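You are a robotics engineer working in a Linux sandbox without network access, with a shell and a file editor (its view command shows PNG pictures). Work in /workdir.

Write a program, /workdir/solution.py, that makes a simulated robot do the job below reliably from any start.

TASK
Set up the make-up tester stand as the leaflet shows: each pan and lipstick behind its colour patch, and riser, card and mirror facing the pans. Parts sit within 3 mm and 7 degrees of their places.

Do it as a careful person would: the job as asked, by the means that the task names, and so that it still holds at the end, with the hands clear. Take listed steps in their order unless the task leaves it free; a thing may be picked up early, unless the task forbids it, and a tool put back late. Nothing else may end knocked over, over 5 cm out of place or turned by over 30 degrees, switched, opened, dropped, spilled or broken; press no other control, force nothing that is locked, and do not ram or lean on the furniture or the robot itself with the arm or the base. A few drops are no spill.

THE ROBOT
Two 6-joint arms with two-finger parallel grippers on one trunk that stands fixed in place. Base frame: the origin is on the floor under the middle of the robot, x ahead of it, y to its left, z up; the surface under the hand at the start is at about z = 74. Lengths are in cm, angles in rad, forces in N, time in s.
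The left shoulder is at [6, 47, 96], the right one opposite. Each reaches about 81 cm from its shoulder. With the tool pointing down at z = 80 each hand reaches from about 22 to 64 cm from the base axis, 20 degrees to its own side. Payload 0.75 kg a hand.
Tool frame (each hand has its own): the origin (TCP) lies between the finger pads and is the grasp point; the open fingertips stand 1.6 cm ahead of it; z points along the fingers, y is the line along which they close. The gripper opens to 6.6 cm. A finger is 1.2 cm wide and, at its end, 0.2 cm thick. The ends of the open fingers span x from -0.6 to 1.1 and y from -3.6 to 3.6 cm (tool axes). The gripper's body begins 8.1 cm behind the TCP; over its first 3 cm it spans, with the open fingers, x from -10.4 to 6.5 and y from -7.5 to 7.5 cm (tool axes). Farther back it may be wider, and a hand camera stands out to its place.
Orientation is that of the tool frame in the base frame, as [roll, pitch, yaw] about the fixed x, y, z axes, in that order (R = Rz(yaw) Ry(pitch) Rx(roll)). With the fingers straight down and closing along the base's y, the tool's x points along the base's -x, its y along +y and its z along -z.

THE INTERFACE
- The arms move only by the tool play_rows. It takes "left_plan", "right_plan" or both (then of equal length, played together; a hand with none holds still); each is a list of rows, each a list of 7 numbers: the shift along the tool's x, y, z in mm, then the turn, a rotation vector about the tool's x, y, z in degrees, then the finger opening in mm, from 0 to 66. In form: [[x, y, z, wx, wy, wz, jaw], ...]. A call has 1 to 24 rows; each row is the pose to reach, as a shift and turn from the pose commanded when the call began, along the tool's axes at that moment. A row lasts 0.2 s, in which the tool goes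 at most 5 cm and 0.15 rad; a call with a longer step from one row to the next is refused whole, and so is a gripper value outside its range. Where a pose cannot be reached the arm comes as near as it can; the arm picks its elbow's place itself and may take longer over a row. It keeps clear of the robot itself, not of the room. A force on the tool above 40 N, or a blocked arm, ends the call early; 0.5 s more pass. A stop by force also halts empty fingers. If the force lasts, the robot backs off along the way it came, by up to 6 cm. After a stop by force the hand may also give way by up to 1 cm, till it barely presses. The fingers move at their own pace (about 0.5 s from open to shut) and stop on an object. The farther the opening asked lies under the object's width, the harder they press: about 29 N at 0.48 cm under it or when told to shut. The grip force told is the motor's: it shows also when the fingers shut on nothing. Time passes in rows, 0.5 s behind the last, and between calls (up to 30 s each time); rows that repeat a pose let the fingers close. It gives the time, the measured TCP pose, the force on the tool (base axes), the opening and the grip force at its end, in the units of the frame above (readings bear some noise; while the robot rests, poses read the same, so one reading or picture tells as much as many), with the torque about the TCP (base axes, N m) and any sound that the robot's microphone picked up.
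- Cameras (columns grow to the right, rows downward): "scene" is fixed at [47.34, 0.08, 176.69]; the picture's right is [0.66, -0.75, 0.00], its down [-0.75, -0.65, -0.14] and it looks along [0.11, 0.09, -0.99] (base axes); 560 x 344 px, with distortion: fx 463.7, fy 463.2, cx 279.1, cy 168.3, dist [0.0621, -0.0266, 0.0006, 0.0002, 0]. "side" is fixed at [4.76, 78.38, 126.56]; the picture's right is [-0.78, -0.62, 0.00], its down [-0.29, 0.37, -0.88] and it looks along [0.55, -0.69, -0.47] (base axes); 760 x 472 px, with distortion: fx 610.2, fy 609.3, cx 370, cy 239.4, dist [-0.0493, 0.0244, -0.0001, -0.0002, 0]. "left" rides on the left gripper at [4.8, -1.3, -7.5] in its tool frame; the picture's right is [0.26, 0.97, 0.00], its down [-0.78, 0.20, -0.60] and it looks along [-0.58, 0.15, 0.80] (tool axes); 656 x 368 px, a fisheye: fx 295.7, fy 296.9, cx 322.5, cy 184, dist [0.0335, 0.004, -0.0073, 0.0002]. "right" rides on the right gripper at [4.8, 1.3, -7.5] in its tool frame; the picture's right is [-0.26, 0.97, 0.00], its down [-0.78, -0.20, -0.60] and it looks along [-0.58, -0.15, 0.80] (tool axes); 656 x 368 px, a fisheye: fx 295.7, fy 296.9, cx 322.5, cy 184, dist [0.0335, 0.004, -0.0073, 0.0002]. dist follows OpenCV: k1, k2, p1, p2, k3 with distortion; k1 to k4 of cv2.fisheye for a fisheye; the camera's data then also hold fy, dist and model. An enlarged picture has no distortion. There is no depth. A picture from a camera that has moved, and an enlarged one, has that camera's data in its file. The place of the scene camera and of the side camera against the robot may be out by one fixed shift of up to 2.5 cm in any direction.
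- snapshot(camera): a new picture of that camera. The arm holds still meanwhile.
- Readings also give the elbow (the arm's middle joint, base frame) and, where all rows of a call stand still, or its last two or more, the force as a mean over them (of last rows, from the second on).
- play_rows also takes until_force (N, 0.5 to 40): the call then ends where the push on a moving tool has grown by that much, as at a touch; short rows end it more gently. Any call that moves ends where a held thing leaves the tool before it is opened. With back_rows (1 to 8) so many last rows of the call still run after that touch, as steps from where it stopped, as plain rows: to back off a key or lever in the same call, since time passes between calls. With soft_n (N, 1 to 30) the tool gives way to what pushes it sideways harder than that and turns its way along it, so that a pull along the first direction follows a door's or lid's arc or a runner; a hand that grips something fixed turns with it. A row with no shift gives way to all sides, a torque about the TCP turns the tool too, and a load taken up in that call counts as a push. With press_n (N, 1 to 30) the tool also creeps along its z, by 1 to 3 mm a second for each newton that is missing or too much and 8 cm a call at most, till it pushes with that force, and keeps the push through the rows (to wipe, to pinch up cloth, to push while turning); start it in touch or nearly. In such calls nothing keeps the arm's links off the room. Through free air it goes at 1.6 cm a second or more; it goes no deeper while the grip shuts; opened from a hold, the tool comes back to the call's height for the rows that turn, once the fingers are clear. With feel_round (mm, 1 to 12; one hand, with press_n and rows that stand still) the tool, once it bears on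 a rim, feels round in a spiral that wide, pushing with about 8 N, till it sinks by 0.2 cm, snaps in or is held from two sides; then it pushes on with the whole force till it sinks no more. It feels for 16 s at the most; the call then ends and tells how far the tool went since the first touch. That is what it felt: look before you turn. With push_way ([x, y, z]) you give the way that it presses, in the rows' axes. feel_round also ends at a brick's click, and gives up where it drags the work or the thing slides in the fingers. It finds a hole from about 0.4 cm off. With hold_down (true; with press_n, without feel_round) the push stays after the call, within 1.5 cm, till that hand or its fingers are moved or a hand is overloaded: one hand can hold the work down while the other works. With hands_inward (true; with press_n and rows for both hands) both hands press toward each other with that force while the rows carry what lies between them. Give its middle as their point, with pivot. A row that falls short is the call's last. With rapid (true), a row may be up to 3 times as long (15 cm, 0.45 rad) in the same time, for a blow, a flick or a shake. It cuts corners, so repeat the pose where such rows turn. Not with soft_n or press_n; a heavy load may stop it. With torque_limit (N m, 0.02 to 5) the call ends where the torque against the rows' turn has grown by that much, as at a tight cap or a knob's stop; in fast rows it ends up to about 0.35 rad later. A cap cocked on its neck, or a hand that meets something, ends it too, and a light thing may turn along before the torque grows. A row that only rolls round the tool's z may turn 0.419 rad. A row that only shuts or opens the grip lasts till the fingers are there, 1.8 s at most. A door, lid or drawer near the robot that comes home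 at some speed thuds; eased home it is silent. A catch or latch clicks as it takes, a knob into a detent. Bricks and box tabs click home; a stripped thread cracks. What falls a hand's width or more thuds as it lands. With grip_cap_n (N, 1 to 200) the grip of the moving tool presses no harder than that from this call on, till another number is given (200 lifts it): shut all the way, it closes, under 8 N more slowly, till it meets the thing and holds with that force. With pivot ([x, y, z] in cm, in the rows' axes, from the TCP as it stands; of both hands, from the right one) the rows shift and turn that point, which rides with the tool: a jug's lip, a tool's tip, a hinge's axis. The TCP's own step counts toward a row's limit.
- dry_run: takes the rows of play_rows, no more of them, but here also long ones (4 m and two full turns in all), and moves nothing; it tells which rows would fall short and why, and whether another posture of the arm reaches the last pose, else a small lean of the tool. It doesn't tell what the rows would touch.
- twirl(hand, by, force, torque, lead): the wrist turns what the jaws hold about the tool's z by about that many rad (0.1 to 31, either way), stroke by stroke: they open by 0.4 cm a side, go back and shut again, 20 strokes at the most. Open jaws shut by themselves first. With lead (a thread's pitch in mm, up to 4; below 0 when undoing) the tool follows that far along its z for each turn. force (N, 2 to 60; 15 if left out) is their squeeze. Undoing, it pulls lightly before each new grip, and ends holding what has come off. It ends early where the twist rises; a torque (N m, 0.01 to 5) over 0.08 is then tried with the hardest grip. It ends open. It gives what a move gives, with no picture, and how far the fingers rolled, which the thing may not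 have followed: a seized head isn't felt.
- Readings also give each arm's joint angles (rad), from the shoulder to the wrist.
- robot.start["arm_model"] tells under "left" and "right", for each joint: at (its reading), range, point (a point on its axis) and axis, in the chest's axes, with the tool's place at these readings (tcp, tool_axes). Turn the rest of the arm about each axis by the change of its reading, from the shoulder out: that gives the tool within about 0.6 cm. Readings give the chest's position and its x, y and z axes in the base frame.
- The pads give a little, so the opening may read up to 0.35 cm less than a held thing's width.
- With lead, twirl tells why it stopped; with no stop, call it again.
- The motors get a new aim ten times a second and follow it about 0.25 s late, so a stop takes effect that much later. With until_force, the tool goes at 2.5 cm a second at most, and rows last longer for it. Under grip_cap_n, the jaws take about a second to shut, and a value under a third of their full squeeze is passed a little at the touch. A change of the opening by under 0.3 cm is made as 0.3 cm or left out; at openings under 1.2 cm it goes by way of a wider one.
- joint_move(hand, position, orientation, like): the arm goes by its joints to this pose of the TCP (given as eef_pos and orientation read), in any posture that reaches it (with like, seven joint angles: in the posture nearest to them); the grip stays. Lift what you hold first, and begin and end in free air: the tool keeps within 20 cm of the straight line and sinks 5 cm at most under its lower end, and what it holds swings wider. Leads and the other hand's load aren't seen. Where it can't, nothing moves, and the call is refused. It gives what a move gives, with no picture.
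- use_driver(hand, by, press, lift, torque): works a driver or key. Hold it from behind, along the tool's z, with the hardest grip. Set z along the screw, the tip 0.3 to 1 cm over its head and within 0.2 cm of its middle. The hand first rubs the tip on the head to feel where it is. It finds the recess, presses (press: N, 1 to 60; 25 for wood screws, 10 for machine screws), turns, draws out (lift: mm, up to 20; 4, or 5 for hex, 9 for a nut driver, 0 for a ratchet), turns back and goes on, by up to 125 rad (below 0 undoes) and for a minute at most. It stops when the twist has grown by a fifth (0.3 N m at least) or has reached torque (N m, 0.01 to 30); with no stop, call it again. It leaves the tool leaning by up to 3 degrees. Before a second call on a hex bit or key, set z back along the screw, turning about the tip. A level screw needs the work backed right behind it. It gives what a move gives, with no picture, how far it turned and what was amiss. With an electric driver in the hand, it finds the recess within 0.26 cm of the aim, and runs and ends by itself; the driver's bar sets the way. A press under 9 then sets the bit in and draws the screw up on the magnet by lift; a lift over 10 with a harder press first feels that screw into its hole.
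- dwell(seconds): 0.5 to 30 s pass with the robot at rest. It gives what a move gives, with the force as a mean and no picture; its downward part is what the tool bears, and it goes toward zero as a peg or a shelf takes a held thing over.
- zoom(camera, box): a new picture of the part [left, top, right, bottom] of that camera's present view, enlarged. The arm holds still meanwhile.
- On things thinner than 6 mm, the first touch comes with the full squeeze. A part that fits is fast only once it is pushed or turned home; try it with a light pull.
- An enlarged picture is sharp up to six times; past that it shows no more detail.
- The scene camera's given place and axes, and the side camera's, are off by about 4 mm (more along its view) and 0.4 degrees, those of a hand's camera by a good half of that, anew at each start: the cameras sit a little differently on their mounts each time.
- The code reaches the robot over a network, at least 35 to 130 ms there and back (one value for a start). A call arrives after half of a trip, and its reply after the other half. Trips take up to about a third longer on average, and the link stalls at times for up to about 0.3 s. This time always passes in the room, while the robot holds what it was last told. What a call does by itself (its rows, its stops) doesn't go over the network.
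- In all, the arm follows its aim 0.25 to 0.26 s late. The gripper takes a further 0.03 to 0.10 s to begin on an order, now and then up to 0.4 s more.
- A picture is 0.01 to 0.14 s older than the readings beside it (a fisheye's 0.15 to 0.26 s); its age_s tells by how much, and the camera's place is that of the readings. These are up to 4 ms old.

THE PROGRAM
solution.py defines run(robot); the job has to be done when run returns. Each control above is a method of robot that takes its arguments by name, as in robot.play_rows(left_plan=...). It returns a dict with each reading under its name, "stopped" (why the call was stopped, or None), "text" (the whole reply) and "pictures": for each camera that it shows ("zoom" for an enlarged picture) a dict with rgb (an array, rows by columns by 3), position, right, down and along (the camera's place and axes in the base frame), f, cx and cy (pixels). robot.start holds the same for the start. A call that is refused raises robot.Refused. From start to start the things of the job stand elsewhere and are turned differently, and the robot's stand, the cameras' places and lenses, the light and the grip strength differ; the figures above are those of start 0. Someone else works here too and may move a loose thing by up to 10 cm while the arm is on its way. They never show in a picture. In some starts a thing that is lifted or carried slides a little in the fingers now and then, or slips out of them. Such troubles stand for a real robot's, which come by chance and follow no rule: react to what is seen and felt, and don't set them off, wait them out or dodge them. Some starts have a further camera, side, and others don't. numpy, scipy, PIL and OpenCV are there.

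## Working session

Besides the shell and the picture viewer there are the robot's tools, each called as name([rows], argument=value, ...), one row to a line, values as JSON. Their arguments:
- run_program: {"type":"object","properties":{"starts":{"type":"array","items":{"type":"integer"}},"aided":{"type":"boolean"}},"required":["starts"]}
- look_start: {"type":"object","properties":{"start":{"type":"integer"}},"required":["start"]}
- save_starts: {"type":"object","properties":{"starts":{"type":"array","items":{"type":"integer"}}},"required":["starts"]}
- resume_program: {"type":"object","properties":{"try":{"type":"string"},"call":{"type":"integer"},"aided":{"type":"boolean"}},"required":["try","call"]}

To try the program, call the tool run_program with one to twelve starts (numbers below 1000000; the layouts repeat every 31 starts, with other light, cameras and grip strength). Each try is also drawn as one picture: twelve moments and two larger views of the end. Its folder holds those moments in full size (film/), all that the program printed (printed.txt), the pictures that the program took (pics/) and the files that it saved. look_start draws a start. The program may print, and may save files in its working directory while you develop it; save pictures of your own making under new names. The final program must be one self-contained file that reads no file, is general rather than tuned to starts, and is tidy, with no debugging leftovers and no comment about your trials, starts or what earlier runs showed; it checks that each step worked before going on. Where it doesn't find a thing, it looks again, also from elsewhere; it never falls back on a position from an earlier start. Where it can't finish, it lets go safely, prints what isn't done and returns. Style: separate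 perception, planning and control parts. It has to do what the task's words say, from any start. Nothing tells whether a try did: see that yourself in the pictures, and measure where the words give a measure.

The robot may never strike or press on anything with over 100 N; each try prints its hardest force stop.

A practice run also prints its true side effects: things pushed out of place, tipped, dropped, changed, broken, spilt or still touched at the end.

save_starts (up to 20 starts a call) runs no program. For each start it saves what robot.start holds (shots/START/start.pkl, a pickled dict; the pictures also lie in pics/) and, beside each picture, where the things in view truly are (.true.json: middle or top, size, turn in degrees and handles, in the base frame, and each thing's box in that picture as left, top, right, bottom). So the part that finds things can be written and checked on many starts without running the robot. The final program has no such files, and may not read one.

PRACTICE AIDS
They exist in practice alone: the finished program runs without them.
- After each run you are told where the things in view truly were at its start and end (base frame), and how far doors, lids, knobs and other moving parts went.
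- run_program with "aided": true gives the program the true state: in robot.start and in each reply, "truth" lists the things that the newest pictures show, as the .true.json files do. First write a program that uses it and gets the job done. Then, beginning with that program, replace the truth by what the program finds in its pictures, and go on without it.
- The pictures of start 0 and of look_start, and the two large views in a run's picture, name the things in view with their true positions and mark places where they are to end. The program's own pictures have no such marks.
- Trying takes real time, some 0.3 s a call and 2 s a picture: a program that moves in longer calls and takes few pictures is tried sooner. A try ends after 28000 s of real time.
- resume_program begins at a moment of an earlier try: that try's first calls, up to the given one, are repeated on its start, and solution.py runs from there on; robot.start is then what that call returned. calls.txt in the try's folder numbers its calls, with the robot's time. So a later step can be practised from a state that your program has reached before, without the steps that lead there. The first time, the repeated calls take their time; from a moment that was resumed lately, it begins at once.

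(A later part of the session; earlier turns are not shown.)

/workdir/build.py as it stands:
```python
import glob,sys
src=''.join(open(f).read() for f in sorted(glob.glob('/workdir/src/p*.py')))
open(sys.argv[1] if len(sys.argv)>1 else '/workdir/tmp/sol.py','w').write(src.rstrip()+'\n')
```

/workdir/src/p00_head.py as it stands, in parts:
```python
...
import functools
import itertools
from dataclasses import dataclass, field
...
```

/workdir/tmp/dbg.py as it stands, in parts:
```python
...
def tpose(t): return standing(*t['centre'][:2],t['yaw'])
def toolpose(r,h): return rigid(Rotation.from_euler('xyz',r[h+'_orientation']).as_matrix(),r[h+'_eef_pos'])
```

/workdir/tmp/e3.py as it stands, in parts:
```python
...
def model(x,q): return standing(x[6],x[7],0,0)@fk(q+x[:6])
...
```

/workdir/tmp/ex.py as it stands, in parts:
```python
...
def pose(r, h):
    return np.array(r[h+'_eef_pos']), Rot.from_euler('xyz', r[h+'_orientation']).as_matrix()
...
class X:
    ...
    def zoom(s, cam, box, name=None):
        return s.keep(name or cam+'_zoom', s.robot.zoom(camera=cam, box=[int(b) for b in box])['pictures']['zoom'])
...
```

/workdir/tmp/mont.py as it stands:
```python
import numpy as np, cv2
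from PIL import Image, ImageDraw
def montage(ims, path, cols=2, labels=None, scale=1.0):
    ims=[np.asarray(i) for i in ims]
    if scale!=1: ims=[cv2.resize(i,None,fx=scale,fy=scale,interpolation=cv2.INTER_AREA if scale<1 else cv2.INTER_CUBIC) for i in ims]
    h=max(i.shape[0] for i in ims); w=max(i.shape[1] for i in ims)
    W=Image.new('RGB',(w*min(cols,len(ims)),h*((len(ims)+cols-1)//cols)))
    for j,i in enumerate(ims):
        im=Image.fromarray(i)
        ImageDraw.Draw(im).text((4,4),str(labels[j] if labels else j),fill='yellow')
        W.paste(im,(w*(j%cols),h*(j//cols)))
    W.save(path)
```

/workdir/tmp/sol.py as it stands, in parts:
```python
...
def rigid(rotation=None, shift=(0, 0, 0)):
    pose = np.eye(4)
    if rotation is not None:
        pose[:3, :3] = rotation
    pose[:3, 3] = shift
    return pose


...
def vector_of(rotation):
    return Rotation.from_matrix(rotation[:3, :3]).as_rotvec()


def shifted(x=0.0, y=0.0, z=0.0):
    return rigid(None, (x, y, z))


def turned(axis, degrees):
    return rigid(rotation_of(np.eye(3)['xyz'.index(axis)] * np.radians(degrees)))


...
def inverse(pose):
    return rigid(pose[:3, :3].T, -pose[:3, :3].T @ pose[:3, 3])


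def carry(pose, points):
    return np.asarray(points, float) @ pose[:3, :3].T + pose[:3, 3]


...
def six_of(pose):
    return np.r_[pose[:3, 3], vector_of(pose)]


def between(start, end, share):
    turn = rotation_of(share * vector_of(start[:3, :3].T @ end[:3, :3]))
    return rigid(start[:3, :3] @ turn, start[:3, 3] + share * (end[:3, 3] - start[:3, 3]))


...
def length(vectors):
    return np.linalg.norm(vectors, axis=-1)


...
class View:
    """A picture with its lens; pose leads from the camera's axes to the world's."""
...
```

```bash
cd /workdir && cat > src/p40_kinematics.py <<'EOF'
# ---------------------------------------------------------------------------
# Kinematics
# ---------------------------------------------------------------------------

JOINTS = [0, 1, 3, 4, 5, 6]


def about_y(angle):
    cos, sin = math.cos(angle), math.sin(angle)
    return np.array([[cos, 0, sin], [0, 1, 0], [-sin, 0, cos]])


def about_z(angle):
    cos, sin = math.cos(angle), math.sin(angle)
    return np.array([[cos, -sin, 0], [sin, cos, 0], [0, 0, 1]])


class Chain:
    """An arm's links. Its joints are waist, shoulder, elbow, forearm roll, wrist bend and wrist roll."""

    def __init__(self, model, chest):
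        at = np.array(model['at'])[JOINTS]
        _, self.shoulder, elbow, _, wrist, _ = np.array(model['point'])[JOINTS] + chest
        self.side = np.sign(model['axis'][0][2])
        ahead, _, up = about_z(self.side * at[0]).T @ (elbow - self.shoulder)
        self.upper, self.crook = math.hypot(ahead, up), math.atan2(ahead, up) - at[1]
        self.forearm, self.hand = length(wrist - elbow), length(np.add(model['tcp'], chest) - wrist)
        self.limits = np.array(model['range'])[JOINTS] + (0.12, -0.12)
        self.limits[2, 0], self.limits[4, 0] = self.crook + 0.3, 0.15

    def frames(self, joints):
        """The poses of the forearm, at the wrist, and of the tool."""
        waist = about_z(self.side * joints[0])
        forearm = waist @ about_y(joints[1] + joints[2]) @ about_z(self.side * joints[3])
        tool = forearm @ about_y(joints[4]) @ about_z(self.side * joints[5])
        wrist = self.shoulder + self.upper * waist @ about_y(joints[1] + self.crook)[:, 2] + self.forearm * forearm[:, 2]
        return rigid(forearm, wrist), rigid(tool, wrist + self.hand * tool[:, 2])

    def tool(self, joints):
        return self.frames(joints)[1]

    def jacobian(self, joints):
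        """The tool's shift and turn, in its own axes, for a step of each joint."""
        back = inverse(self.tool(joints))
        return np.column_stack([six_of(back @ self.tool(joints + 1e-5 * step)) / 1e-5 for step in np.eye(6)])

    def solve(self, pose):
        """The joints that bring the tool to pose, or as near to it as the stretched arm comes."""
        x, y, z = pose[:3, 3] - self.hand * pose[:3, 2] - self.shoulder
        heading = math.atan2(y, x)
        cos = (x * x + y * y + z * z - self.upper ** 2 - self.forearm ** 2) / (2 * self.upper * self.forearm)
        bend = math.acos(min(max(cos, -1), 1))
        lean = math.atan2(math.hypot(x, y), z) - math.atan2(self.forearm * math.sin(bend),
                                                            self.upper + self.forearm * math.cos(bend))
        wrist = (about_z(heading) @ about_y(lean + bend)).T @ pose[:3, :3]
        return np.array([self.side * heading, lean - self.crook, bend + self.crook,
                         self.side * math.atan2(wrist[1, 2], wrist[0, 2]), math.acos(min(max(wrist[2, 2], -1), 1)),
                         self.side * math.atan2(wrist[2, 1], -wrist[2, 0])])

    def room(self, joints):
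        """How far the joints keep within their limits, in rad; below 0 outside them."""
        return min((joints - self.limits[:, 0]).min(), (self.limits[:, 1] - joints).min())


EOF
sed -i 's/^import itertools/import itertools\nimport math/' src/p00_head.py && python3 build.py && cat > tmp/k1.py <<'EOF'
from dbg import *
for i in (0,5,17):
  S=pickle.load(open(f'/workdir/shots/{i}/start.pkl','rb'))
  for h in('left','right'):
    C=Chain(S['arm_model'][h],S['chest position']); m=S['arm_model'][h]
    T=C.tool(np.array(m['at'])[JOINTS]); print(i,h,C.shoulder,S['chest position'],round(C.upper,3),round(C.crook,4),round(C.forearm,3),round(C.hand,3),(T[:3,3]-m['tcp']-S['chest position']),np.abs(T[:3,:3]-np.array(m['tool_axes']).T).max().round(4))
S=pickle.load(open(f'/workdir/shots/0/start.pkl','rb')); C=Chain(S['arm_model']['left'],S['chest position'])
L=pickle.load(open('/workdir/runs/007_start0/log.pkl','rb')); E=[];F=[];G=[]
for n,p,r in L:
    q=np.array(r['left_joint angles'])[JOINTS]; T=toolpose(r,'left')
    E.append(C.solve(T)-q); F.append(six_of(inverse(C.tool(q))@T)); G.append(six_of(inverse(T)@View(p).told_pose))
print(np.mean(E,0)*1e3,np.std(E,0)*1e3); print(np.mean(F,0)*[10,10,10,1e3,1e3,1e3],np.std(F,0)*[10,10,10,1e3,1e3,1e3]); print(np.std(G,0)*[10,10,10,1e3,1e3,1e3])
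print(L[0][1]['position'],L[0][1]['right'],L[0][2]['left_eef_pos'])
EOF
cd tmp && python3 k1.py
```

```text
0 left [ 6.   46.99 96.  ] [-0.0, -0.01, 96.0] 30.589 0.1958 30.003 19.972 [-0.01 -0.01  0.01] 0.0009
0 right [  6.   -47.01  96.  ] [-0.0, -0.01, 96.0] 30.584 0.1961 29.998 19.982 [-0.01  0.01 -0.01] 0.0009
5 left [ 6.   47.01 96.  ] [-0.0, 0.01, 96.0] 30.588 0.1957 30.001 19.971 [-0.01  0.    0.  ] 0.0008
5 right [  6.   -46.99  96.  ] [-0.0, 0.01, 96.0] 30.586 0.1958 29.996 19.972 [-0.02 -0.01  0.  ] 0.0009
17 left [ 5.99 47.01 96.  ] [-0.01, 0.01, 96.0] 30.584 0.196 29.997 19.981 [-0.01 -0.01 -0.  ] 0.0009
17 right [  5.99 -46.99  96.  ] [-0.01, 0.01, 96.0] 30.586 0.196 30.0 19.975 [-0.01 -0.    0.  ] 0.0008
[-0.22 -0.28  0.54 -0.64 -0.92  1.3 ] [0.68 0.7  0.99 1.21 1.2  1.46]
[-0.08  0.15  0.02 -0.13 -0.78 -0.97] [0.27 0.35 0.29 0.94 1.05 1.07]
[0.2  0.16 0.15 0.68 0.86 0.57]
[43.17 16.27 87.53] [-0.27  0.96 -0.1 ] [49.95, 17.58, 81.88]
```

```bash
cd /workdir && cat > tmp/arm0.py <<'EOF'
from dbg import *
SAG = np.array([0, -0.022, -0.0075, 0, 0, 0])
SLACK = np.array([0.003, 0.020, 0.0085, 0.004, 0.0055, 0.0045])
BACK_OFF = np.array([0.003, 0.009, 0.006, 0.005, 0.006, 0.005])
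STILL = 0.0005
DOWN=np.diag([-1.,1,-1,1])
def eased(count):
    share = np.arange(1, count + 1) / count
    return share - 0.6 * np.sin(2 * np.pi * share) / (2 * np.pi)
class Arm:
    def __init__(self, robot, name):
        self.robot, self.name = robot, name
        self.chain = Chain(robot.start['arm_model'][name], robot.start['chest position'])
        self.slack, self.jaw = SLACK.copy(), 6.6
        self.read(robot.start)
        self.aim = self.joints
        self.sides = np.zeros(6)
        self.log=[]
    def read(self, reply):
        self.reply=reply
        joints = np.array(reply[self.name + '_joint angles'])[JOINTS]
        told = rigid(Rotation.from_euler('xyz', reply[self.name + '_orientation']).as_matrix(), reply[self.name + '_eef_pos'])
        slope = self.chain.jacobian(joints)[:3] / 0.012
        miss = (inverse(self.chain.tool(joints)) @ told)[:3, 3] / 0.012
        self.joints = joints + np.linalg.solve(slope.T @ slope + np.eye(6) / 0.0006 ** 2, slope.T @ miss)
        self.width = reply[self.name + '_gripper_width']
    @property
    def pose(self): return self.chain.tool(self.joints)
    def play(self, aims, **options):
        poses, last = [], self.aim
        for aim in aims:
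            step = six_of(inverse(self.chain.tool(last)) @ self.chain.tool(aim))
            count = int(max(length(step[:3]) / 4.3, length(step[3:]) / 0.13)) + 1
            poses += [last + (aim - last) * (index + 1) / count for index in range(count)]
            last = aim
        for first in range(0, len(poses), 24):
            back = inverse(self.chain.tool(self.aim))
            steps = [six_of(back @ self.chain.tool(aim)) for aim in poses[first:first + 24]]
            rows = [[*map(float, np.r_[10 * step[:3], np.degrees(step[3:]), 10 * self.jaw])] for step in steps]
            reply = self.robot.play_rows(**{self.name + '_plan': rows}, **options)
            self.read(reply)
            self.aim = poses[first:first + 24][-1]
            if reply['stopped']:
                print('STOP',reply['text']); self.aim=self.joints; self.sides=np.zeros(6)
                return False
        return True
    def follow(self, path, free=True, **options):
        start=self.joints; s0=self.sides
        last, sides, aims = self.joints, self.sides, []
        for target in path:
            moving = np.abs(target - last) > STILL
            new_sides = np.where(moving, np.sign(target - last), sides)
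            if not aims and (new_sides != sides).any():
                aims.append(last + SAG + (0.1 * sides + 0.9 * new_sides) * self.slack)
            last, sides = np.where(moving, target, last), new_sides
            aims.append(last + SAG + sides * self.slack)
        self.sides = sides
        done = self.play(aims, **options)
        self.log.append((start,s0,last,sides,self.joints))
        if done and free: self.aim = self.joints + SAG + sides * self.slack
        return done
    def sweep(self, goal):
        turn=np.abs(goal-self.joints); count=int(max(turn[:3].max()/0.04,turn[3:].max()/0.08))+2
        return self.follow([self.joints+(goal-self.joints)*s for s in eased(count)])
    def straight(self, pose, pace=1.5, rest=0,**kw):
        start=self.pose; step=six_of(inverse(start)@pose); count=int(max(length(step[:3])/pace,length(step[3:])/0.07))+2
        return self.follow([self.chain.solve(between(start,pose,s)) for s in [*eased(count),*[1]*rest]],**kw)
    def settle(self, pose, ways=None):
        goal=self.chain.solve(pose); ways=self.sides if ways is None else ways
        back=ways*(goal-self.joints)<-STILL
        via=np.where(back,goal-ways*BACK_OFF,self.joints)
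        return self.follow(([via,via] if back.any() else [])+[goal,goal,goal])
    def grip(self,jaw,n=3):
        self.jaw=jaw; return self.play([self.aim]*n)
def tool_at(p,yaw=0,tilt=0,roll=0): return shifted(*p)@turned('z',yaw)@turned('y',-tilt)@turned('x',roll)@DOWN
EOF
cat > solution.py <<'EOF'
import sys; sys.path.insert(0,'/workdir/tmp')
from arm0 import *
def run(robot):
    T={t['name']:t for t in robot.start['truth']}; b=T['white tester base']; bp=tpose(b); print(b['centre'],b['yaw'])
    rng=np.random.default_rng(1); LOG=[]
    A={h:Arm(robot,h) for h in('left','right')}
    def snap(a,name,zoom=None):
        p=robot.zoom(camera=a.name,box=zoom)['pictures']['zoom'] if zoom else robot.snapshot(camera=a.name)['pictures'][a.name]
        LOG.append((name,a.name,dict(p),a.joints.copy(),a.width))
    home={h:a.chain.solve(tool_at((24,-a.chain.side*55,105),0)) for h,a in A.items()}
    for h,a in A.items(): snap(a,'start')
    A['right'].sweep(home['right'])
    a=A['left']
    # precise approach test
    for yaw,tilt,uv in((0,20,(-5.5,-1.1)),(0,30,(2.5,3.5))):
        p=carry(bp,(*uv,10)); G=tool_at(p,yaw,tilt)
        a.sweep(a.chain.solve(shifted(0,0,3)@G)); a.straight(G,1.0,1); print('first',six_of(inverse(G)@a.pose)*[10,10,10,1e3,1e3,1e3])
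        ways=np.sign(a.chain.solve(shifted(0,0,-1)@G)-a.chain.solve(G)); ways[[0,3,5]]=a.sides[[0,3,5]]
        for k in range(6):
            if k%2: G=shifted(*rng.normal(0,.12,2),0)@G
            a.settle(G,ways); print('settle',k,(a.pose[:3,3]-G[:3,3])*10,(a.joints-a.chain.solve(G))*1e3,a.sides)
        G=shifted(0,0,-1)@G; a.straight(G,.4,1); print('down',(a.pose[:3,3]-G[:3,3])*10,(a.joints-a.chain.solve(G))*1e3,a.sides)
        G=shifted(0,0,2)@G; a.straight(G,.6,1); print('up',(a.pose[:3,3]-G[:3,3])*10,(a.joints-a.chain.solve(G))*1e3,a.sides)
    for h in('left','right'):
        a=A[h]; n=0; qs=[]
        while len(qs)<(26 if h=='left' else 16):
            yaw=rng.uniform(-180,180); tilt=rng.uniform(-65,65)
            p=np.r_[rng.uniform(34,56),rng.uniform(8,35) if h=='left' else rng.uniform(-12,10),rng.uniform(91,95) if h=='left' else rng.uniform(94,98)]
            G=tool_at(p,yaw,tilt); q=a.chain.solve(G)
            if a.chain.room(q)<.05 or abs(q[3])>1.9: continue
            corners=carry(G,[(x,y,z) for x in(-10.6,6.5) for y in(-7.5,7.5) for z in(-8,-14)])
            if corners[:,2].min()<(84 if h=='left' else 91) or corners[:,0].max()>bp[0,3]+13: continue
            cam=G@rigid(np.array([[0,-.8,-.6],[1,0,0],[0,-.6,.8]]),(4.8,0,-7.5)); d=carry(inverse(cam),carry(bp,(0,0,1)))
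            if d[2]<0 or not(-1.0<d[1]/d[2]<-.15) or abs(d[0]/d[2])>.5: continue
            qs.append(q)
        while qs:
            q=qs.pop(int(np.argmin([length(x-a.joints) for x in qs])))
            up=np.array([0,-.2,0,0,0,0])
            if np.abs(q-a.joints).max()>.7: a.sweep(a.joints+up); a.sweep(q+up)
            a.sweep(q); snap(a,'cal',[100,0,550,200])
        a.sweep(a.joints+np.array([0,-.25,0,0,0,0])); a.sweep(home[h])
    pickle.dump((LOG,{h:a.log for h,a in A.items()},bp,robot.start['arm_model']),open('log.pkl','wb'))
EOF
```

```text
(no output)
```

run_program(starts=[2,3], aided=true)

```text
start 2: the program ran to its end; ended at 277 s after 147 calls; force stops 0; side effects: none; picture: runs/009_start2/film.png
truly, at the start (base frame, cm): white tester base middle [48.7, 12.1, 76.1], turned -88.0 degrees; black lipstick riser middle [34.7, 14.2, 75.4], turned -88.0 degrees; blue eyeshadow pan middle [36.6, 27.7, 74.7], turned -113.0 degrees; grey eyeshadow pan middle [36.2, 35.2, 74.7], turned -123.0 degrees; brown eyeshadow pan middle [42.4, 32.4, 74.7], turned -72.0 degrees; pink eyeshadow pan middle [57.1, 44.5, 74.7], turned -53.0 degrees; orange eyeshadow pan middle [52.0, 29.0, 74.7], turned -113.0 degrees; green eyeshadow pan middle [49.3, 34.3, 74.7], turned -110.0 degrees; gold eyeshadow pan middle [57.1, 30.4, 74.7], turned -104.0 degrees; purple eyeshadow pan middle [49.0, 42.5, 74.7], turned -102.0 degrees; orange tester lipstick middle [35.9, -0.9, 77.7], turned -44.0 degrees; purple tester lipstick middle [35.1, -12.2, 77.7], turned -87.0 degrees; red tester lipstick middle [38.6, -5.8, 77.7], turned -123.0 degrees; pink tester lipstick middle [42.5, -15.4, 77.7], turned -108.0 degrees; big blusher brush middle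 [49.9, -9.1, 80.9], turned -93.0 degrees; slim eyeshadow brush middle [49.6, -13.5, 80.7], turned -93.0 degrees
truly, at the end (base frame, cm): white tester base middle [48.7, 12.1, 76.1], turned -88.0 degrees; black lipstick riser middle [34.7, 14.2, 75.4], turned -88.0 degrees; blue eyeshadow pan middle [36.6, 27.7, 74.7], turned -113.0 degrees; grey eyeshadow pan middle [36.2, 35.2, 74.7], turned -123.0 degrees; brown eyeshadow pan middle [42.4, 32.4, 74.7], turned -72.0 degrees; pink eyeshadow pan middle [57.1, 44.5, 74.7], turned -53.0 degrees; orange eyeshadow pan middle [52.0, 29.0, 74.7], turned -113.0 degrees; green eyeshadow pan middle [49.3, 34.3, 74.7], turned -110.0 degrees; gold eyeshadow pan middle [57.1, 30.4, 74.7], turned -104.0 degrees; purple eyeshadow pan middle [49.0, 42.5, 74.7], turned -102.0 degrees; orange tester lipstick middle [35.9, -0.9, 77.7], turned -44.0 degrees; purple tester lipstick middle [35.1, -12.2, 77.7], turned -87.0 degrees; red tester lipstick middle [38.6, -5.8, 77.7], turned -123.0 degrees; pink tester lipstick middle [42.5, -15.4, 77.7], turned -108.0 degrees; big blusher brush middle [49.9, -9.1, 80.9], turned -93.0 degrees; slim eyeshadow brush middle [49.6, -13.5, 80.7], turned -93.0 degrees
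[48.7, 12.1, 76.1] -88.0
first [-1.42  0.64 -0.66  3.64  0.27 -8.47]
settle 0 [-2.04  0.56 -2.04] [ 2.92 -0.72  9.42 -6.42 -5.37  5.  ] [-1.  1.  1. -1. -1.  1.]
settle 1 [ 1.5   0.71 -0.49] [-2.96  1.82 -0.67 -1.57 -4.03  6.27] [-1.  1.  1. -1. -1.  1.]
settle 2 [ 0.07 -0.7   2.52] [-0.32 -5.05 -0.67  5.34  0.97 -7.73] [-1.  1.  1. -1. -1.  1.]
settle 3 [-0.29 -1.36 -1.76] [ 2.77  8.09 -9.05  1.63  8.45  1.26] [-1.  1.  1. -1. -1.  1.]
settle 4 [1.09 1.11 1.19] [-2.44 -3.62  3.19 -3.95 -4.28 -3.74] [-1.  1.  1. -1. -1.  1.]
settle 5 [-0.63  0.34 -1.05] [-0.21  0.24  3.26  1.02 -2.63  1.59] [-1.  1.  1. -1. -1.  1.]
down [ 0.17 -0.28  1.31] [-0.38 -2.38 -0.83  2.74  1.09 -2.39] [-1.  1.  1. -1. -1.  1.]
up [ 0.19 -0.17  1.98] [-0.53 -3.74 -0.86  2.71  1.92 -0.82] [-1. -1. -1.  1.  1. -1.]
first [ 0.5  -2.05  0.41 -1.66 -0.11  2.09]
settle 0 [-1.75 -0.61 -1.32] [  3.75  -2.71  11.73  -9.6  -10.14  17.23] [ 1.  1.  1. -1. -1.  1.]
settle 1 [1.76 0.9  2.86] [ -4.51  -2.62  -6.27   8.88   5.52 -17.69] [ 1.  1.  1. -1. -1.  1.]
settle 2 [ 0.06  1.12 -0.34] [-0.34  0.32  0.58 -3.1   3.41  0.31] [ 1.  1.  1. -1. -1.  1.]
settle 3 [-1.03 -0.2  -3.08] [ 1.72  2.38  7.13 -5.65 -8.56 13.59] [ 1.  1.  1. -1. -1.  1.]
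settle 4 [ 0.92 -0.22  1.21] [-2.03 -0.81 -3.04  5.16 -0.53 -9.41] [ 1.  1.  1. -1. -1.  1.]
settle 5 [ 1.18 -0.04 -0.07] [  1.02   3.39  -3.89 -10.32   1.58   9.67] [ 1.  1.  1. -1. -1.  1.]
down [ 0.75  1.35 -0.26] [-2.17  1.02 -1.49  0.19  3.31 -1.44] [-1.  1.  1. -1. -1.  1.]
up [-2.33 -0.33  0.08] [ 2.06 -2.94  2.75  7.48  4.58 -4.39] [ 1. -1. -1.  1.  1. -1.]

start 3: the program ran to its end; ended at 276 s after 148 calls; force stops 0; side effects: none; picture: runs/009_start3/film.png
truly, at the start (base frame, cm): white tester base middle [53.6, 15.1, 76.1], turned -90.0 degrees; black lipstick riser middle [39.8, 11.7, 75.4], turned 104.0 degrees; blue eyeshadow pan middle [40.0, 31.4, 74.7], turned -53.0 degrees; grey eyeshadow pan middle [55.6, 44.3, 74.7], turned -87.0 degrees; brown eyeshadow pan middle [48.4, 31.3, 74.7], turned -134.0 degrees; pink eyeshadow pan middle [42.7, 37.9, 74.7], turned -63.0 degrees; orange eyeshadow pan middle [55.3, 31.9, 74.7], turned -111.0 degrees; green eyeshadow pan middle [49.4, 40.7, 74.7], turned 121.0 degrees; gold eyeshadow pan middle [61.3, 32.6, 74.7], turned -79.0 degrees; purple eyeshadow pan middle [62.1, 39.3, 74.7], turned -81.0 degrees; orange tester lipstick middle [40.9, -1.1, 77.7], turned -61.0 degrees; purple tester lipstick middle [43.1, -6.2, 77.7], turned -108.0 degrees; red tester lipstick middle [52.5, -0.7, 77.7], turned -96.0 degrees; pink tester lipstick middle [44.9, -2.0, 77.7], turned -89.0 degrees; big blusher brush middle [54.1, -8.3, 80.9], turned -83.0 degrees; slim eyeshadow brush middle [54.7, -12.7, 80.7], turned -83.0 degrees
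truly, at the end (base frame, cm): white tester base middle [53.6, 15.1, 76.1], turned -90.0 degrees; black lipstick riser middle [39.8, 11.7, 75.4], turned 104.0 degrees; blue eyeshadow pan middle [40.0, 31.4, 74.7], turned -53.0 degrees; grey eyeshadow pan middle [55.6, 44.3, 74.7], turned -87.0 degrees; brown eyeshadow pan middle [48.4, 31.3, 74.7], turned -134.0 degrees; pink eyeshadow pan middle [42.7, 37.9, 74.7], turned -63.0 degrees; orange eyeshadow pan middle [55.3, 31.9, 74.7], turned -111.0 degrees; green eyeshadow pan middle [49.4, 40.7, 74.7], turned 121.0 degrees; gold eyeshadow pan middle [61.3, 32.6, 74.7], turned -79.0 degrees; purple eyeshadow pan middle [62.1, 39.3, 74.7], turned -81.0 degrees; orange tester lipstick middle [40.9, -1.1, 77.7], turned -61.0 degrees; purple tester lipstick middle [43.1, -6.2, 77.7], turned -108.0 degrees; red tester lipstick middle [52.5, -0.7, 77.7], turned -96.0 degrees; pink tester lipstick middle [44.9, -2.0, 77.7], turned -89.0 degrees; big blusher brush middle [54.1, -8.3, 80.9], turned -83.0 degrees; slim eyeshadow brush middle [54.7, -12.7, 80.7], turned -83.0 degrees
[53.6, 15.1, 76.1] -90.0
first [-1.2   0.79  0.87  4.7  -9.56  0.28]
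settle 0 [-0.6   0.26 -0.58] [ 0.61  3.54 -6.19  1.84 12.01 -2.88] [-1.  1.  1. -1. -1.  1.]
settle 1 [0.3  0.7  0.36] [ -2.26  -5.37  10.26  -0.79 -14.49  -0.43] [-1.  1.  1. -1. -1.  1.]
settle 2 [-0.2   0.41 -0.44] [-0.18  3.64 -6.75  2.23 11.49 -0.43] [-1.  1.  1. -1. -1.  1.]
settle 3 [-0.48  0.38 -0.64] [ 1.26  1.02  0.38 -4.6   2.61 -0.02] [-1.  1.  1. -1. -1.  1.]
settle 4 [-0.3  -0.31 -0.93] [ 0.1   1.32  0.82  2.15 -2.1   0.98] [-1.  1.  1. -1. -1.  1.]
settle 5 [ 1.45 -0.63  1.22] [-0.96 -0.34 -2.8   0.82 -3.35 -2.83] [-1.  1.  1. -1. -1.  1.]
down [-0.59 -1.33  1.19] [ 4.46 -2.39  1.01 -7.19  0.16  8.71] [ 1.  1.  1. -1. -1.  1.]
up [-0.01  0.29  1.2 ] [-1.83 -2.84  0.19  5.7   1.3  -5.64] [-1. -1. -1.  1.  1. -1.]
first [-0.93  0.79  0.1   4.17 -4.46  6.99]
settle 0 [-0.52  0.   -0.43] [-0.23 -1.32  3.57  2.3  -2.9   2.41] [-1.  1.  1. -1. -1.  1.]
settle 1 [ 0.76  0.38 -1.32] [-1.46  2.77 -0.34 -0.73 -3.59  1.73] [-1.  1.  1. -1. -1.  1.]
settle 2 [-0.69  0.83 -0.6 ] [ 1.37  0.3   1.35 -5.66  4.76  5.73] [-1.  1.  1. -1. -1.  1.]
settle 3 [ 0.87 -1.63  0.88] [-0.73  1.55 -6.07  7.71 -2.18 -3.87] [-1.  1.  1. -1. -1.  1.]
settle 4 [-0.88  1.1   1.93] [ 0.15 -8.81 11.01 -4.29 -3.32  3.13] [-1.  1.  1. -1. -1.  1.]
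settle 5 [-0.1  -0.71 -0.61] [ 0.5   3.34 -5.32  4.    3.72 -4.56] [-1.  1.  1. -1. -1.  1.]
down [ 0.76  0.01 -0.09] [-1.67  3.11 -6.82  6.09  4.11 -5.83] [-1.  1.  1. -1. -1.  1.]
up [-1.69 -1.41 -0.9 ] [ 3.59  2.16 -2.45  2.17  5.59 -2.41] [ 1. -1. -1.  1.  1. -1.]
```

```bash
cd /workdir && ls runs/009_start2 && sed -n 1,14p runs/009_start2/calls.txt | cut -c1-400 && cat > tmp/c1.py <<'EOF'
from arm0 import *
LOG,ML,bp,am=pickle.load(open('/workdir/runs/009_start2/log.pkl','rb'))
C=Chain(am['left'],(0,0,96))
for start,s0,last,sides,j in ML['left'][1:20]:
    want=six_of(inverse(C.tool(start+SAG+s0*SLACK))@C.tool(last+SAG+sides*SLACK))*[10,10,10,57.3,57.3,57.3]
    got=six_of(inverse(C.tool(start+SAG+s0*SLACK))@C.tool(j+SAG+sides*SLACK))*[10,10,10,57.3,57.3,57.3]
    print(want,got)
EOF
cd tmp && python3 c1.py
```

```text
calls.txt
film
film.png
log.pkl
pics
printed.txt
solution.py
1 0.1 s snapshot
2 0.2 s snapshot
3 5.8 s play_rows
4 9.6 s play_rows
5 12.4 s play_rows
6 14.2 s play_rows
7 16.0 s play_rows
8 17.8 s play_rows
9 19.6 s play_rows
10 21.4 s play_rows
11 23.2 s play_rows
12 25.0 s play_rows
13 26.6 s play_rows
14 28.6 s play_rows
[14.73  4.02 34.27 -0.17  0.91 -0.43] [13.3   4.67 33.64  0.03  0.92 -0.91]
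[ 1.43 -0.63  0.66 -0.21 -0.01  0.49] [ 4.05 -0.05  1.86 -0.36 -0.02  0.74]
[-2.97  0.46 -0.98  0.14  0.01 -0.25] [-4.25  1.17 -0.08  0.2  -0.13 -0.69]
[ 1.24 -0.71 -0.98 -0.05  0.14  0.44] [ 0.29 -1.42 -3.32  0.23  0.09  0.57]
[ 0.58 -0.85  2.48 -0.28  0.05 -0.13] [ 1.46 -2.21  4.05 -0.53  0.35 -0.13]
[-0.88  1.37 -1.56  0.26 -0.3   0.  ] [-2.31  2.47 -2.31  0.33 -0.59  0.25]
[ 0.41 -0.56  1.12 -0.07  0.29 -0.22] [ 1.38 -0.22  1.88 -0.05  0.38 -0.34]
[ 2.46 -0.24  8.64 -0.02 -0.09  0.09] [ 1.9  -0.61  7.44  0.11 -0.11  0.06]
[-20.04  -4.92 -39.23   1.55  -1.84  -0.52] [-20.73  -5.19 -41.11   1.69  -1.88  -0.64]
[-36.83 -77.34  19.72  -1.46  -8.45   0.81] [-34.28 -76.87  22.37  -1.66  -7.96   1.1 ]
[17.03  1.05 27.12  0.14 -0.11  0.06] [17.47 -0.9  27.57  0.04 -0.12  0.17]
[-0.5   2.05 -0.41  0.09  0.01 -0.13] [ 1.69  1.42 -0.16  0.22 -0.25 -0.36]
[-1.64  1.31 -0.58 -0.13  0.26  0.24] [-4.63  2.19 -2.15 -0.05  0.38  0.5 ]
[ 2.97 -0.92  1.59 -0.08 -0.12 -0.26] [ 3.1   0.21  1.91 -0.35 -0.11 -0.15]
[-0.45 -0.75 -0.04  0.27 -0.   -0.1 ] [ 1.95 -0.97  2.03  0.32 -0.06 -0.38]
[-2.45  0.18 -2.14 -0.04  0.05  0.27] [-3.87 -0.05 -2.71  0.16  0.07  0.43]
[ 1.39  0.88  0.59 -0.2  -0.02 -0.16] [ 0.4   0.83  1.24 -0.43 -0.38 -0.26]
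[ 4.19  2.82  9.08  0.06  0.37 -0.19] [ 3.66  4.19  9.68 -0.15  0.44 -0.23]
[-25.74  -8.88 -41.57   2.    -1.76  -0.64] [-23.64  -9.32 -42.81   2.    -1.36  -0.56]
```

```bash
cd /workdir && cat > solution.py <<'EOF'
import sys; sys.path.insert(0,'/workdir/tmp')
from arm0 import *
np.set_printoptions(precision=1,suppress=True,linewidth=170)
def run(robot):
    a=Arm(robot,'left'); G=tool_at((48,17,86),0,20); q=a.chain.solve(G)
    s=np.array([1,1,1,-1,-1,1.]); q=q+SAG
    def go(name,*aims,**kw):
        a.play(list(aims),**kw); print(name,(a.aim-q)*1e3,(a.aim-a.joints)*1e3,round(a.reply['t'],1))
    q0=a.aim
    go('far',*[q0+(q-s*.03-q0)*e for e in eased(12)])
    go('in',q-s*.015,q,q)
    go('hold',q); go('hold',q,q,q)
    for k in range(1,6): go('step',q+s*.002*k,q+s*.002*k)
    q=q+s*.01; B=s*(2*SLACK+BACK_OFF)
    for k in range(3): go('back+ret',q-B,q-B,q,q,q)
    for k in range(2): go('back+slowret',q-B,q-B,q-B*.3,q-B*.15,q-B*.05,q,q)
    for k in range(2): go('back',q-B,q-B); go('ret',q,q)
    for k in range(2): go('bigback+ret',q-2*B,q-2*B,q-2*B,q-B,q-B*.3,q,q)
    for k in range(2): go('dither',*[q+B*.6*(-.8)**i for i in range(10)],q,q)
    go('hold',q)
EOF
```

```text
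(no output)
```

run_program(starts=[2], aided=true)

```text
start 2: the program ran to its end; ended at 35 s after 23 calls; force stops 0; side effects: none; picture: runs/010_start2/film.png
truly, at the start (base frame, cm): white tester base middle [48.7, 12.1, 76.1], turned -88.0 degrees; black lipstick riser middle [34.7, 14.2, 75.4], turned -88.0 degrees; blue eyeshadow pan middle [36.6, 27.7, 74.7], turned -113.0 degrees; grey eyeshadow pan middle [36.2, 35.2, 74.7], turned -123.0 degrees; brown eyeshadow pan middle [42.4, 32.4, 74.7], turned -72.0 degrees; pink eyeshadow pan middle [57.1, 44.5, 74.7], turned -53.0 degrees; orange eyeshadow pan middle [52.0, 29.0, 74.7], turned -113.0 degrees; green eyeshadow pan middle [49.3, 34.3, 74.7], turned -110.0 degrees; gold eyeshadow pan middle [57.1, 30.4, 74.7], turned -104.0 degrees; purple eyeshadow pan middle [49.0, 42.5, 74.7], turned -102.0 degrees; orange tester lipstick middle [35.9, -0.9, 77.7], turned -44.0 degrees; purple tester lipstick middle [35.1, -12.2, 77.7], turned -87.0 degrees; red tester lipstick middle [38.6, -5.8, 77.7], turned -123.0 degrees; pink tester lipstick middle [42.5, -15.4, 77.7], turned -108.0 degrees; big blusher brush middle [49.9, -9.1, 80.9], turned -93.0 degrees; slim eyeshadow brush middle [49.6, -13.5, 80.7], turned -93.0 degrees
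truly, at the end (base frame, cm): white tester base middle [48.7, 12.1, 76.1], turned -88.0 degrees; black lipstick riser middle [34.7, 14.2, 75.4], turned -88.0 degrees; blue eyeshadow pan middle [36.6, 27.7, 74.7], turned -113.0 degrees; grey eyeshadow pan middle [36.2, 35.2, 74.7], turned -123.0 degrees; brown eyeshadow pan middle [42.4, 32.4, 74.7], turned -72.0 degrees; pink eyeshadow pan middle [57.1, 44.5, 74.7], turned -53.0 degrees; orange eyeshadow pan middle [52.0, 29.0, 74.7], turned -113.0 degrees; green eyeshadow pan middle [49.3, 34.3, 74.7], turned -110.0 degrees; gold eyeshadow pan middle [57.1, 30.4, 74.7], turned -104.0 degrees; purple eyeshadow pan middle [49.0, 42.5, 74.7], turned -102.0 degrees; orange tester lipstick middle [35.9, -0.9, 77.7], turned -44.0 degrees; purple tester lipstick middle [35.1, -12.2, 77.7], turned -87.0 degrees; red tester lipstick middle [38.6, -5.8, 77.7], turned -123.0 degrees; pink tester lipstick middle [42.5, -15.4, 77.7], turned -108.0 degrees; big blusher brush middle [49.9, -9.1, 80.9], turned -93.0 degrees; slim eyeshadow brush middle [49.6, -13.5, 80.7], turned -93.0 degrees
far [-30. -30. -30.  30.  30. -30.] [ 1.3 11.   1.   6.4 -8.7 -7.4] 3.0
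in [0. 0. 0. 0. 0. 0.] [ 1.3 12.3  2.7  6.4 -6.3 -3.4] 4.2
hold [0. 0. 0. 0. 0. 0.] [ 1.4 12.4  1.6  6.5 -5.8 -3.4] 5.0
hold [0. 0. 0. 0. 0. 0.] [ 1.2 11.9  1.2  6.4 -5.8 -3.4] 6.2
step [ 2.  2.  2. -2. -2.  2.] [ 1.9 11.5  3.   6.5 -5.9 -3.4] 7.2
step [ 4.  4.  4. -4. -4.  4.] [ 2.8  9.6  3.9  6.3 -4.5 -4.4] 8.2
step [ 6.  6.  6. -6. -6.  6.] [ 3.  11.3  0.6  5.6 -1.7 -9.4] 9.2
step [ 8.  8.  8. -8. -8.  8.] [ 2.4 11.4  0.9 10.5  0.5 -7.4] 10.1
step [ 10.  10.  10. -10. -10.  10.] [ 2.8  8.3  1.9  5.6 -3.6 -0.4] 11.1
back+ret [0. 0. 0. 0. 0. 0.] [ 3.5 11.   2.1 10.2 -1.5 -5.4] 12.7
back+ret [0. 0. 0. 0. 0. 0.] [-0.5  9.5  4.5  8.5 -3.5 -7.4] 14.3
back+ret [0. 0. 0. 0. 0. 0.] [ 2.4 12.   2.9  8.5 -3.4 -5.4] 15.9
back+slowret [0. 0. 0. 0. 0. 0.] [ 0.8  8.3  1.5  7.6 -3.8 -3.4] 17.9
back+slowret [0. 0. 0. 0. 0. 0.] [ 2.9  8.3  6.6  3.6 -6.7 -3.4] 19.9
back [ -9. -49. -23.  13.  17. -14.] [ -1.9 -30.2 -11.6   7.4   4.3  -7.4] 20.9
ret [0. 0. 0. 0. 0. 0.] [ 3.8 10.   2.9  5.3 -3.4  1.6] 21.9
back [ -9. -49. -23.  13.  17. -14.] [  0.  -25.9 -15.3  11.3   4.1 -10.4] 22.9
ret [0. 0. 0. 0. 0. 0.] [ 1.7  8.2  7.5  8.7 -7.5 -3.4] 23.9
bigback+ret [0. 0. 0. 0. 0. 0.] [  4.4   6.2  13.5   0.5 -12.8   6.6] 26.1
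bigback+ret [0. 0. 0. 0. 0. 0.] [ 0.5  4.3  8.2  7.4 -3.7 -3.4] 28.3
dither [0. 0. 0. 0. 0. 0.] [ -0.5 -11.5   1.3  10.5  -5.6  -7.4] 31.3
dither [0. 0. 0. 0. 0. 0.] [  1.6 -11.3   0.9   5.2  -6.9  -3.4] 34.3
hold [0. 0. 0. 0. 0. 0.] [  1.2 -11.3   1.1   5.6  -6.9  -3.4] 35.1
```

```bash
cd /workdir && cat > solution.py <<'EOF'
import sys; sys.path.insert(0,'/workdir/tmp')
from arm0 import *
np.set_printoptions(precision=1,suppress=True,linewidth=170)
def run(robot):
    a=Arm(robot,'left'); G=tool_at((48,17,94),0,20); q=a.chain.solve(G)+SAG
    s=np.array([1,1,1,-1,-1,1.]); OUT={}
    def jm(q):
        T=a.chain.tool(q); r=robot.joint_move(hand='left',position=T[:3,3].tolist(),orientation=Rotation.from_matrix(T[:3,:3]).as_euler('xyz').tolist()); a.read(r); a.aim=q
    for name in('one','four','rest','jm','force'):
        jm(q-s*.09); a.play([q-s*.06,q-s*.03,q-s*.03]); L=[]
        for k in range(12):
            g=q-s*.03+s*.007*(k+1); p=a.aim
            if name=='one': a.play([g])
            if name=='four': a.play([p+(g-p)*e for e in(.25,.5,.75,1)])
            if name=='rest': a.play([g]*4)
            if name=='jm': jm(g)
            if name=='force': a.play([g],until_force=30)
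            L.append((a.aim,a.joints,a.reply['t']))
        OUT[name]=L; D=np.array([x-y for x,y,_ in L])*1e3
        print(name,D.mean(0),D.std(0),np.diff(D,axis=0).std(0)/1.41,np.diff([t for *_,t in L]).mean().round(2))
    pickle.dump(OUT,open('log.pkl','wb')); print(a.reply['text'])
EOF
```

```text
(no output)
```

run_program(starts=[2])

```text
start 2: the program ran to its end; ended at 74 s after 70 calls; force stops 0; side effects: none; picture: runs/011_start2/film.png
truly, at the start (base frame, cm): white tester base middle [48.7, 12.1, 76.1], turned -88.0 degrees; black lipstick riser middle [34.7, 14.2, 75.4], turned -88.0 degrees; blue eyeshadow pan middle [36.6, 27.7, 74.7], turned -113.0 degrees; grey eyeshadow pan middle [36.2, 35.2, 74.7], turned -123.0 degrees; brown eyeshadow pan middle [42.4, 32.4, 74.7], turned -72.0 degrees; pink eyeshadow pan middle [57.1, 44.5, 74.7], turned -53.0 degrees; orange eyeshadow pan middle [52.0, 29.0, 74.7], turned -113.0 degrees; green eyeshadow pan middle [49.3, 34.3, 74.7], turned -110.0 degrees; gold eyeshadow pan middle [57.1, 30.4, 74.7], turned -104.0 degrees; purple eyeshadow pan middle [49.0, 42.5, 74.7], turned -102.0 degrees; orange tester lipstick middle [35.9, -0.9, 77.7], turned -44.0 degrees; purple tester lipstick middle [35.1, -12.2, 77.7], turned -87.0 degrees; red tester lipstick middle [38.6, -5.8, 77.7], turned -123.0 degrees; pink tester lipstick middle [42.5, -15.4, 77.7], turned -108.0 degrees; big blusher brush middle [49.9, -9.1, 80.9], turned -93.0 degrees; slim eyeshadow brush middle [49.6, -13.5, 80.7], turned -93.0 degrees
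truly, at the end (base frame, cm): white tester base middle [48.7, 12.1, 76.1], turned -88.0 degrees; black lipstick riser middle [34.7, 14.2, 75.4], turned -88.0 degrees; blue eyeshadow pan middle [36.6, 27.7, 74.7], turned -113.0 degrees; grey eyeshadow pan middle [36.2, 35.2, 74.7], turned -123.0 degrees; brown eyeshadow pan middle [42.4, 32.4, 74.7], turned -72.0 degrees; pink eyeshadow pan middle [57.1, 44.5, 74.7], turned -53.0 degrees; orange eyeshadow pan middle [52.0, 29.0, 74.7], turned -113.0 degrees; green eyeshadow pan middle [49.3, 34.3, 74.7], turned -110.0 degrees; gold eyeshadow pan middle [57.1, 30.4, 74.7], turned -104.0 degrees; purple eyeshadow pan middle [49.0, 42.5, 74.7], turned -102.0 degrees; orange tester lipstick middle [35.9, -0.9, 77.7], turned -44.0 degrees; purple tester lipstick middle [35.1, -12.2, 77.7], turned -87.0 degrees; red tester lipstick middle [38.6, -5.8, 77.7], turned -123.0 degrees; pink tester lipstick middle [42.5, -15.4, 77.7], turned -108.0 degrees; big blusher brush middle [49.9, -9.1, 80.9], turned -93.0 degrees; slim eyeshadow brush middle [49.6, -13.5, 80.7], turned -93.0 degrees
one [ 2.3 -4.2  0.1 -4.6 -4.5  3.6] [1.2 1.9 2.8 2.6 2.7 2.9] [1.  1.5 2.3 2.  2.8 3. ] 0.8
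four [ 1.7 -4.1 -1.7 -2.4 -1.   0.6] [0.8 1.8 1.9 1.1 2.2 2.8] [0.7 1.9 2.  1.3 2.1 2.8] 1.4
rest [ 2.9 -5.1  2.  -6.9 -4.9  5.4] [1.  1.6 2.4 2.6 2.6 3.2] [1.1 1.7 2.3 2.  2.6 3. ] 1.4
jm [ 2.6 -3.3 -1.5 -4.5 -1.7  3.6] [0.6 1.6 2.6 1.4 3.3 2.2] [0.5 1.6 2.6 1.4 3.2 2.5] 0.8
force [ 2.2 -3.3 -1.3 -3.3 -3.5  2.5] [0.9 2.5 3.2 2.5 3.5 3. ] [1.  2.2 3.2 2.5 4.  2.8] 0.84
t: 73.7
left_eef_pos: [46.55, 15.56, 91.03]
left_orientation: [3.101, 0.351, 3.097]
left_force: [2.1, -2.2, 4.6]
left_wrist_torque: [0.11, 0.21, 0.11]
left_gripper_width: 6.6
left_finger_force: 0.2
left_joint angles: [0.759, 0.449, 0.0, 1.487, -0.311, 0.988, 0.864]
left_elbow: [19.29, 34.41, 120.41]
right_eef_pos: [28.28, -6.61, 105.77]
right_orientation: [-3.128, -0.007, 3.141]
right_force: [0.2, -0.9, -0.3]
right_wrist_torque: [0.02, 0.01, 0.01]
right_gripper_width: 6.6
right_finger_force: 0.2
right_joint angles: [1.066, 0.384, 0.0, 1.049, 0.0, 1.726, 1.066]
right_elbow: [14.1, -32.31, 121.6]
left joints allow a turn about the tool's z of: [3.84, -2.094]
chest position: [-0.01, 0.01, 96.01]
chest axes: [[1.0, 0.0, 0.0], [0.0, 1.0, 0.0], [0.0, 0.0, 1.0]]
```

```bash
cd /workdir/tmp && cat > c2.py <<'EOF'
from arm0 import *
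O=pickle.load(open('/workdir/runs/011_start2/log.pkl','rb')); S=pickle.load(open('/workdir/shots/2/start.pkl','rb')); C=Chain(S['arm_model']['left'],(0,0,96))
print(S['right_eef_pos'])
A=[];B=[]
for n,L in O.items():
    m=np.mean([a-j for a,j,_ in L],0)
    for a,j,_ in L:
        T0,T1=C.tool(a),C.tool(j+m); A.append(np.r_[(T1[:3,3]-T0[:3,3])*10,1e3*vector_of(T1[:3,:3]@T0[:3,:3].T)]); B.append((j+m-a)*1e3)
A=np.array(A);B=np.array(B); print(A.std(0)); print(np.corrcoef(A.T)); print(np.corrcoef(B.T)); print(np.c_[A,B][:24].round(1))
EOF
python3 c2.py
```

```text
[28.26, -6.61, 105.77]
[0.36 0.34 0.48 2.24 1.78 2.34]
[[ 1.   -0.23 -0.1   0.04 -0.13 -0.03]
 [-0.23  1.    0.06  0.1   0.12  0.19]
 [-0.1   0.06  1.   -0.27 -0.52  0.18]
 [ 0.04  0.1  -0.27  1.    0.21 -0.17]
 [-0.13  0.12 -0.52  0.21  1.    0.08]
 [-0.03  0.19  0.18 -0.17  0.08  1.  ]]
[[ 1.    0.1  -0.15 -0.75  0.3   0.47]
 [ 0.1   1.   -0.87 -0.06  0.64 -0.13]
 [-0.15 -0.87  1.    0.08 -0.81  0.05]
 [-0.75 -0.06  0.08  1.   -0.2  -0.52]
 [ 0.3   0.64 -0.81 -0.2   1.    0.1 ]
 [ 0.47 -0.13  0.05 -0.52  0.1   1.  ]]
[[-1.1  0.4 -0.4  0.3  2.6 -0.9  0.1 -2.3  4.3  1.8 -0.1 -1.2]
 [-0.8 -0.2  0.9 -5.2  0.6  2.2 -0.1 -3.8  3.   3.8 -1.7  1.8]
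 [-0.1 -0.2 -0.2 -1.7  1.1 -3.8 -0.8 -0.4  0.9  3.5 -2.  -5.2]
 [ 0.6  0.4 -0.4  1.4  1.3  1.6 -1.3  2.3 -2.5  0.   2.2 -0.2]
 [ 0.1  0.4 -0.6  1.5  0.5 -0.7 -0.7  0.7  0.8 -0.5 -0.4 -1.2]
 [ 0.2  0.5  0.3 -2.9 -0.5  1.4 -1.8 -2.   2.4  1.8 -2.8 -0.3]
 [ 0.1 -0.   0.2  2.1 -2.3 -4.7  0.5 -0.6  1.  -2.4 -1.5 -3.3]
 [ 0.3 -0.4  0.2  0.  -2.9  1.1  1.1  0.4 -0.7 -3.2 -1.   3.7]
 [ 0.8  0.1  0.4 -0.5  1.5  2.9 -1.5  2.  -5.1  1.9  3.9 -0.3]
 [-0.3 -0.2 -0.1  3.5  2.5  0.4  1.1  2.4 -4.3 -0.2  6.3 -0.2]
 [-0.2 -0.3 -0.2 -0.4 -1.7 -2.5  0.9 -0.7  2.3 -1.2 -3.3 -0.2]
 [ 0.3 -0.7 -0.1  1.5 -3.5  2.2  2.3  2.  -2.2 -5.4  0.5  6.8]
 [ 0.5 -0.4 -0.3 -2.  -1.  -2.6 -0.9  0.8  0.2  1.8 -3.8 -3.2]
 [-0.5  0.6 -0.8  3.8  3.   1.   0.3  0.9  0.6 -1.1  3.5  0.8]
 [-0.1 -0.1  0.6  0.9 -1.1 -1.8  0.7 -0.7 -0.8 -1.   1.  -1.2]
 [-0.6  0.1  1.2 -2.6 -1.6  1.7  0.6 -4.2  3.   0.1 -1.2  2.8]
 [ 0.2  0.5 -0.1  1.8  0.3 -2.2 -0.8  0.1  0.1 -0.2  0.5 -3.3]
 [ 0.4 -0.1 -0.8  1.1 -0.1 -3.  -0.5  2.  -0.3 -0.1 -1.8 -3.3]
 [ 0.2  0.3  0.5 -2.7 -1.4 -2.2 -1.5 -2.8  3.2  1.7 -4.2 -3.3]
 [ 0.3  0.1  0.1 -1.1 -0.8  5.1 -0.   0.5 -0.8 -1.2  0.4  5.7]
 [-0.1  0.3 -0.3 -0.1  1.4  1.7 -0.5  0.3  0.4  0.9  0.6  0.7]
 [-0.3 -0.3 -0.5  2.1  0.9 -0.3  1.3  1.8 -1.5 -0.9  2.1  0.8]
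 [ 0.5 -0.9  0.3 -2.1 -0.5  1.9  0.3  2.  -4.3  0.9  0.9  1.8]
 [-0.5 -0.   0.2  1.2  0.3  0.9  1.  -0.6  0.2 -0.9  2.   1.8]]
```

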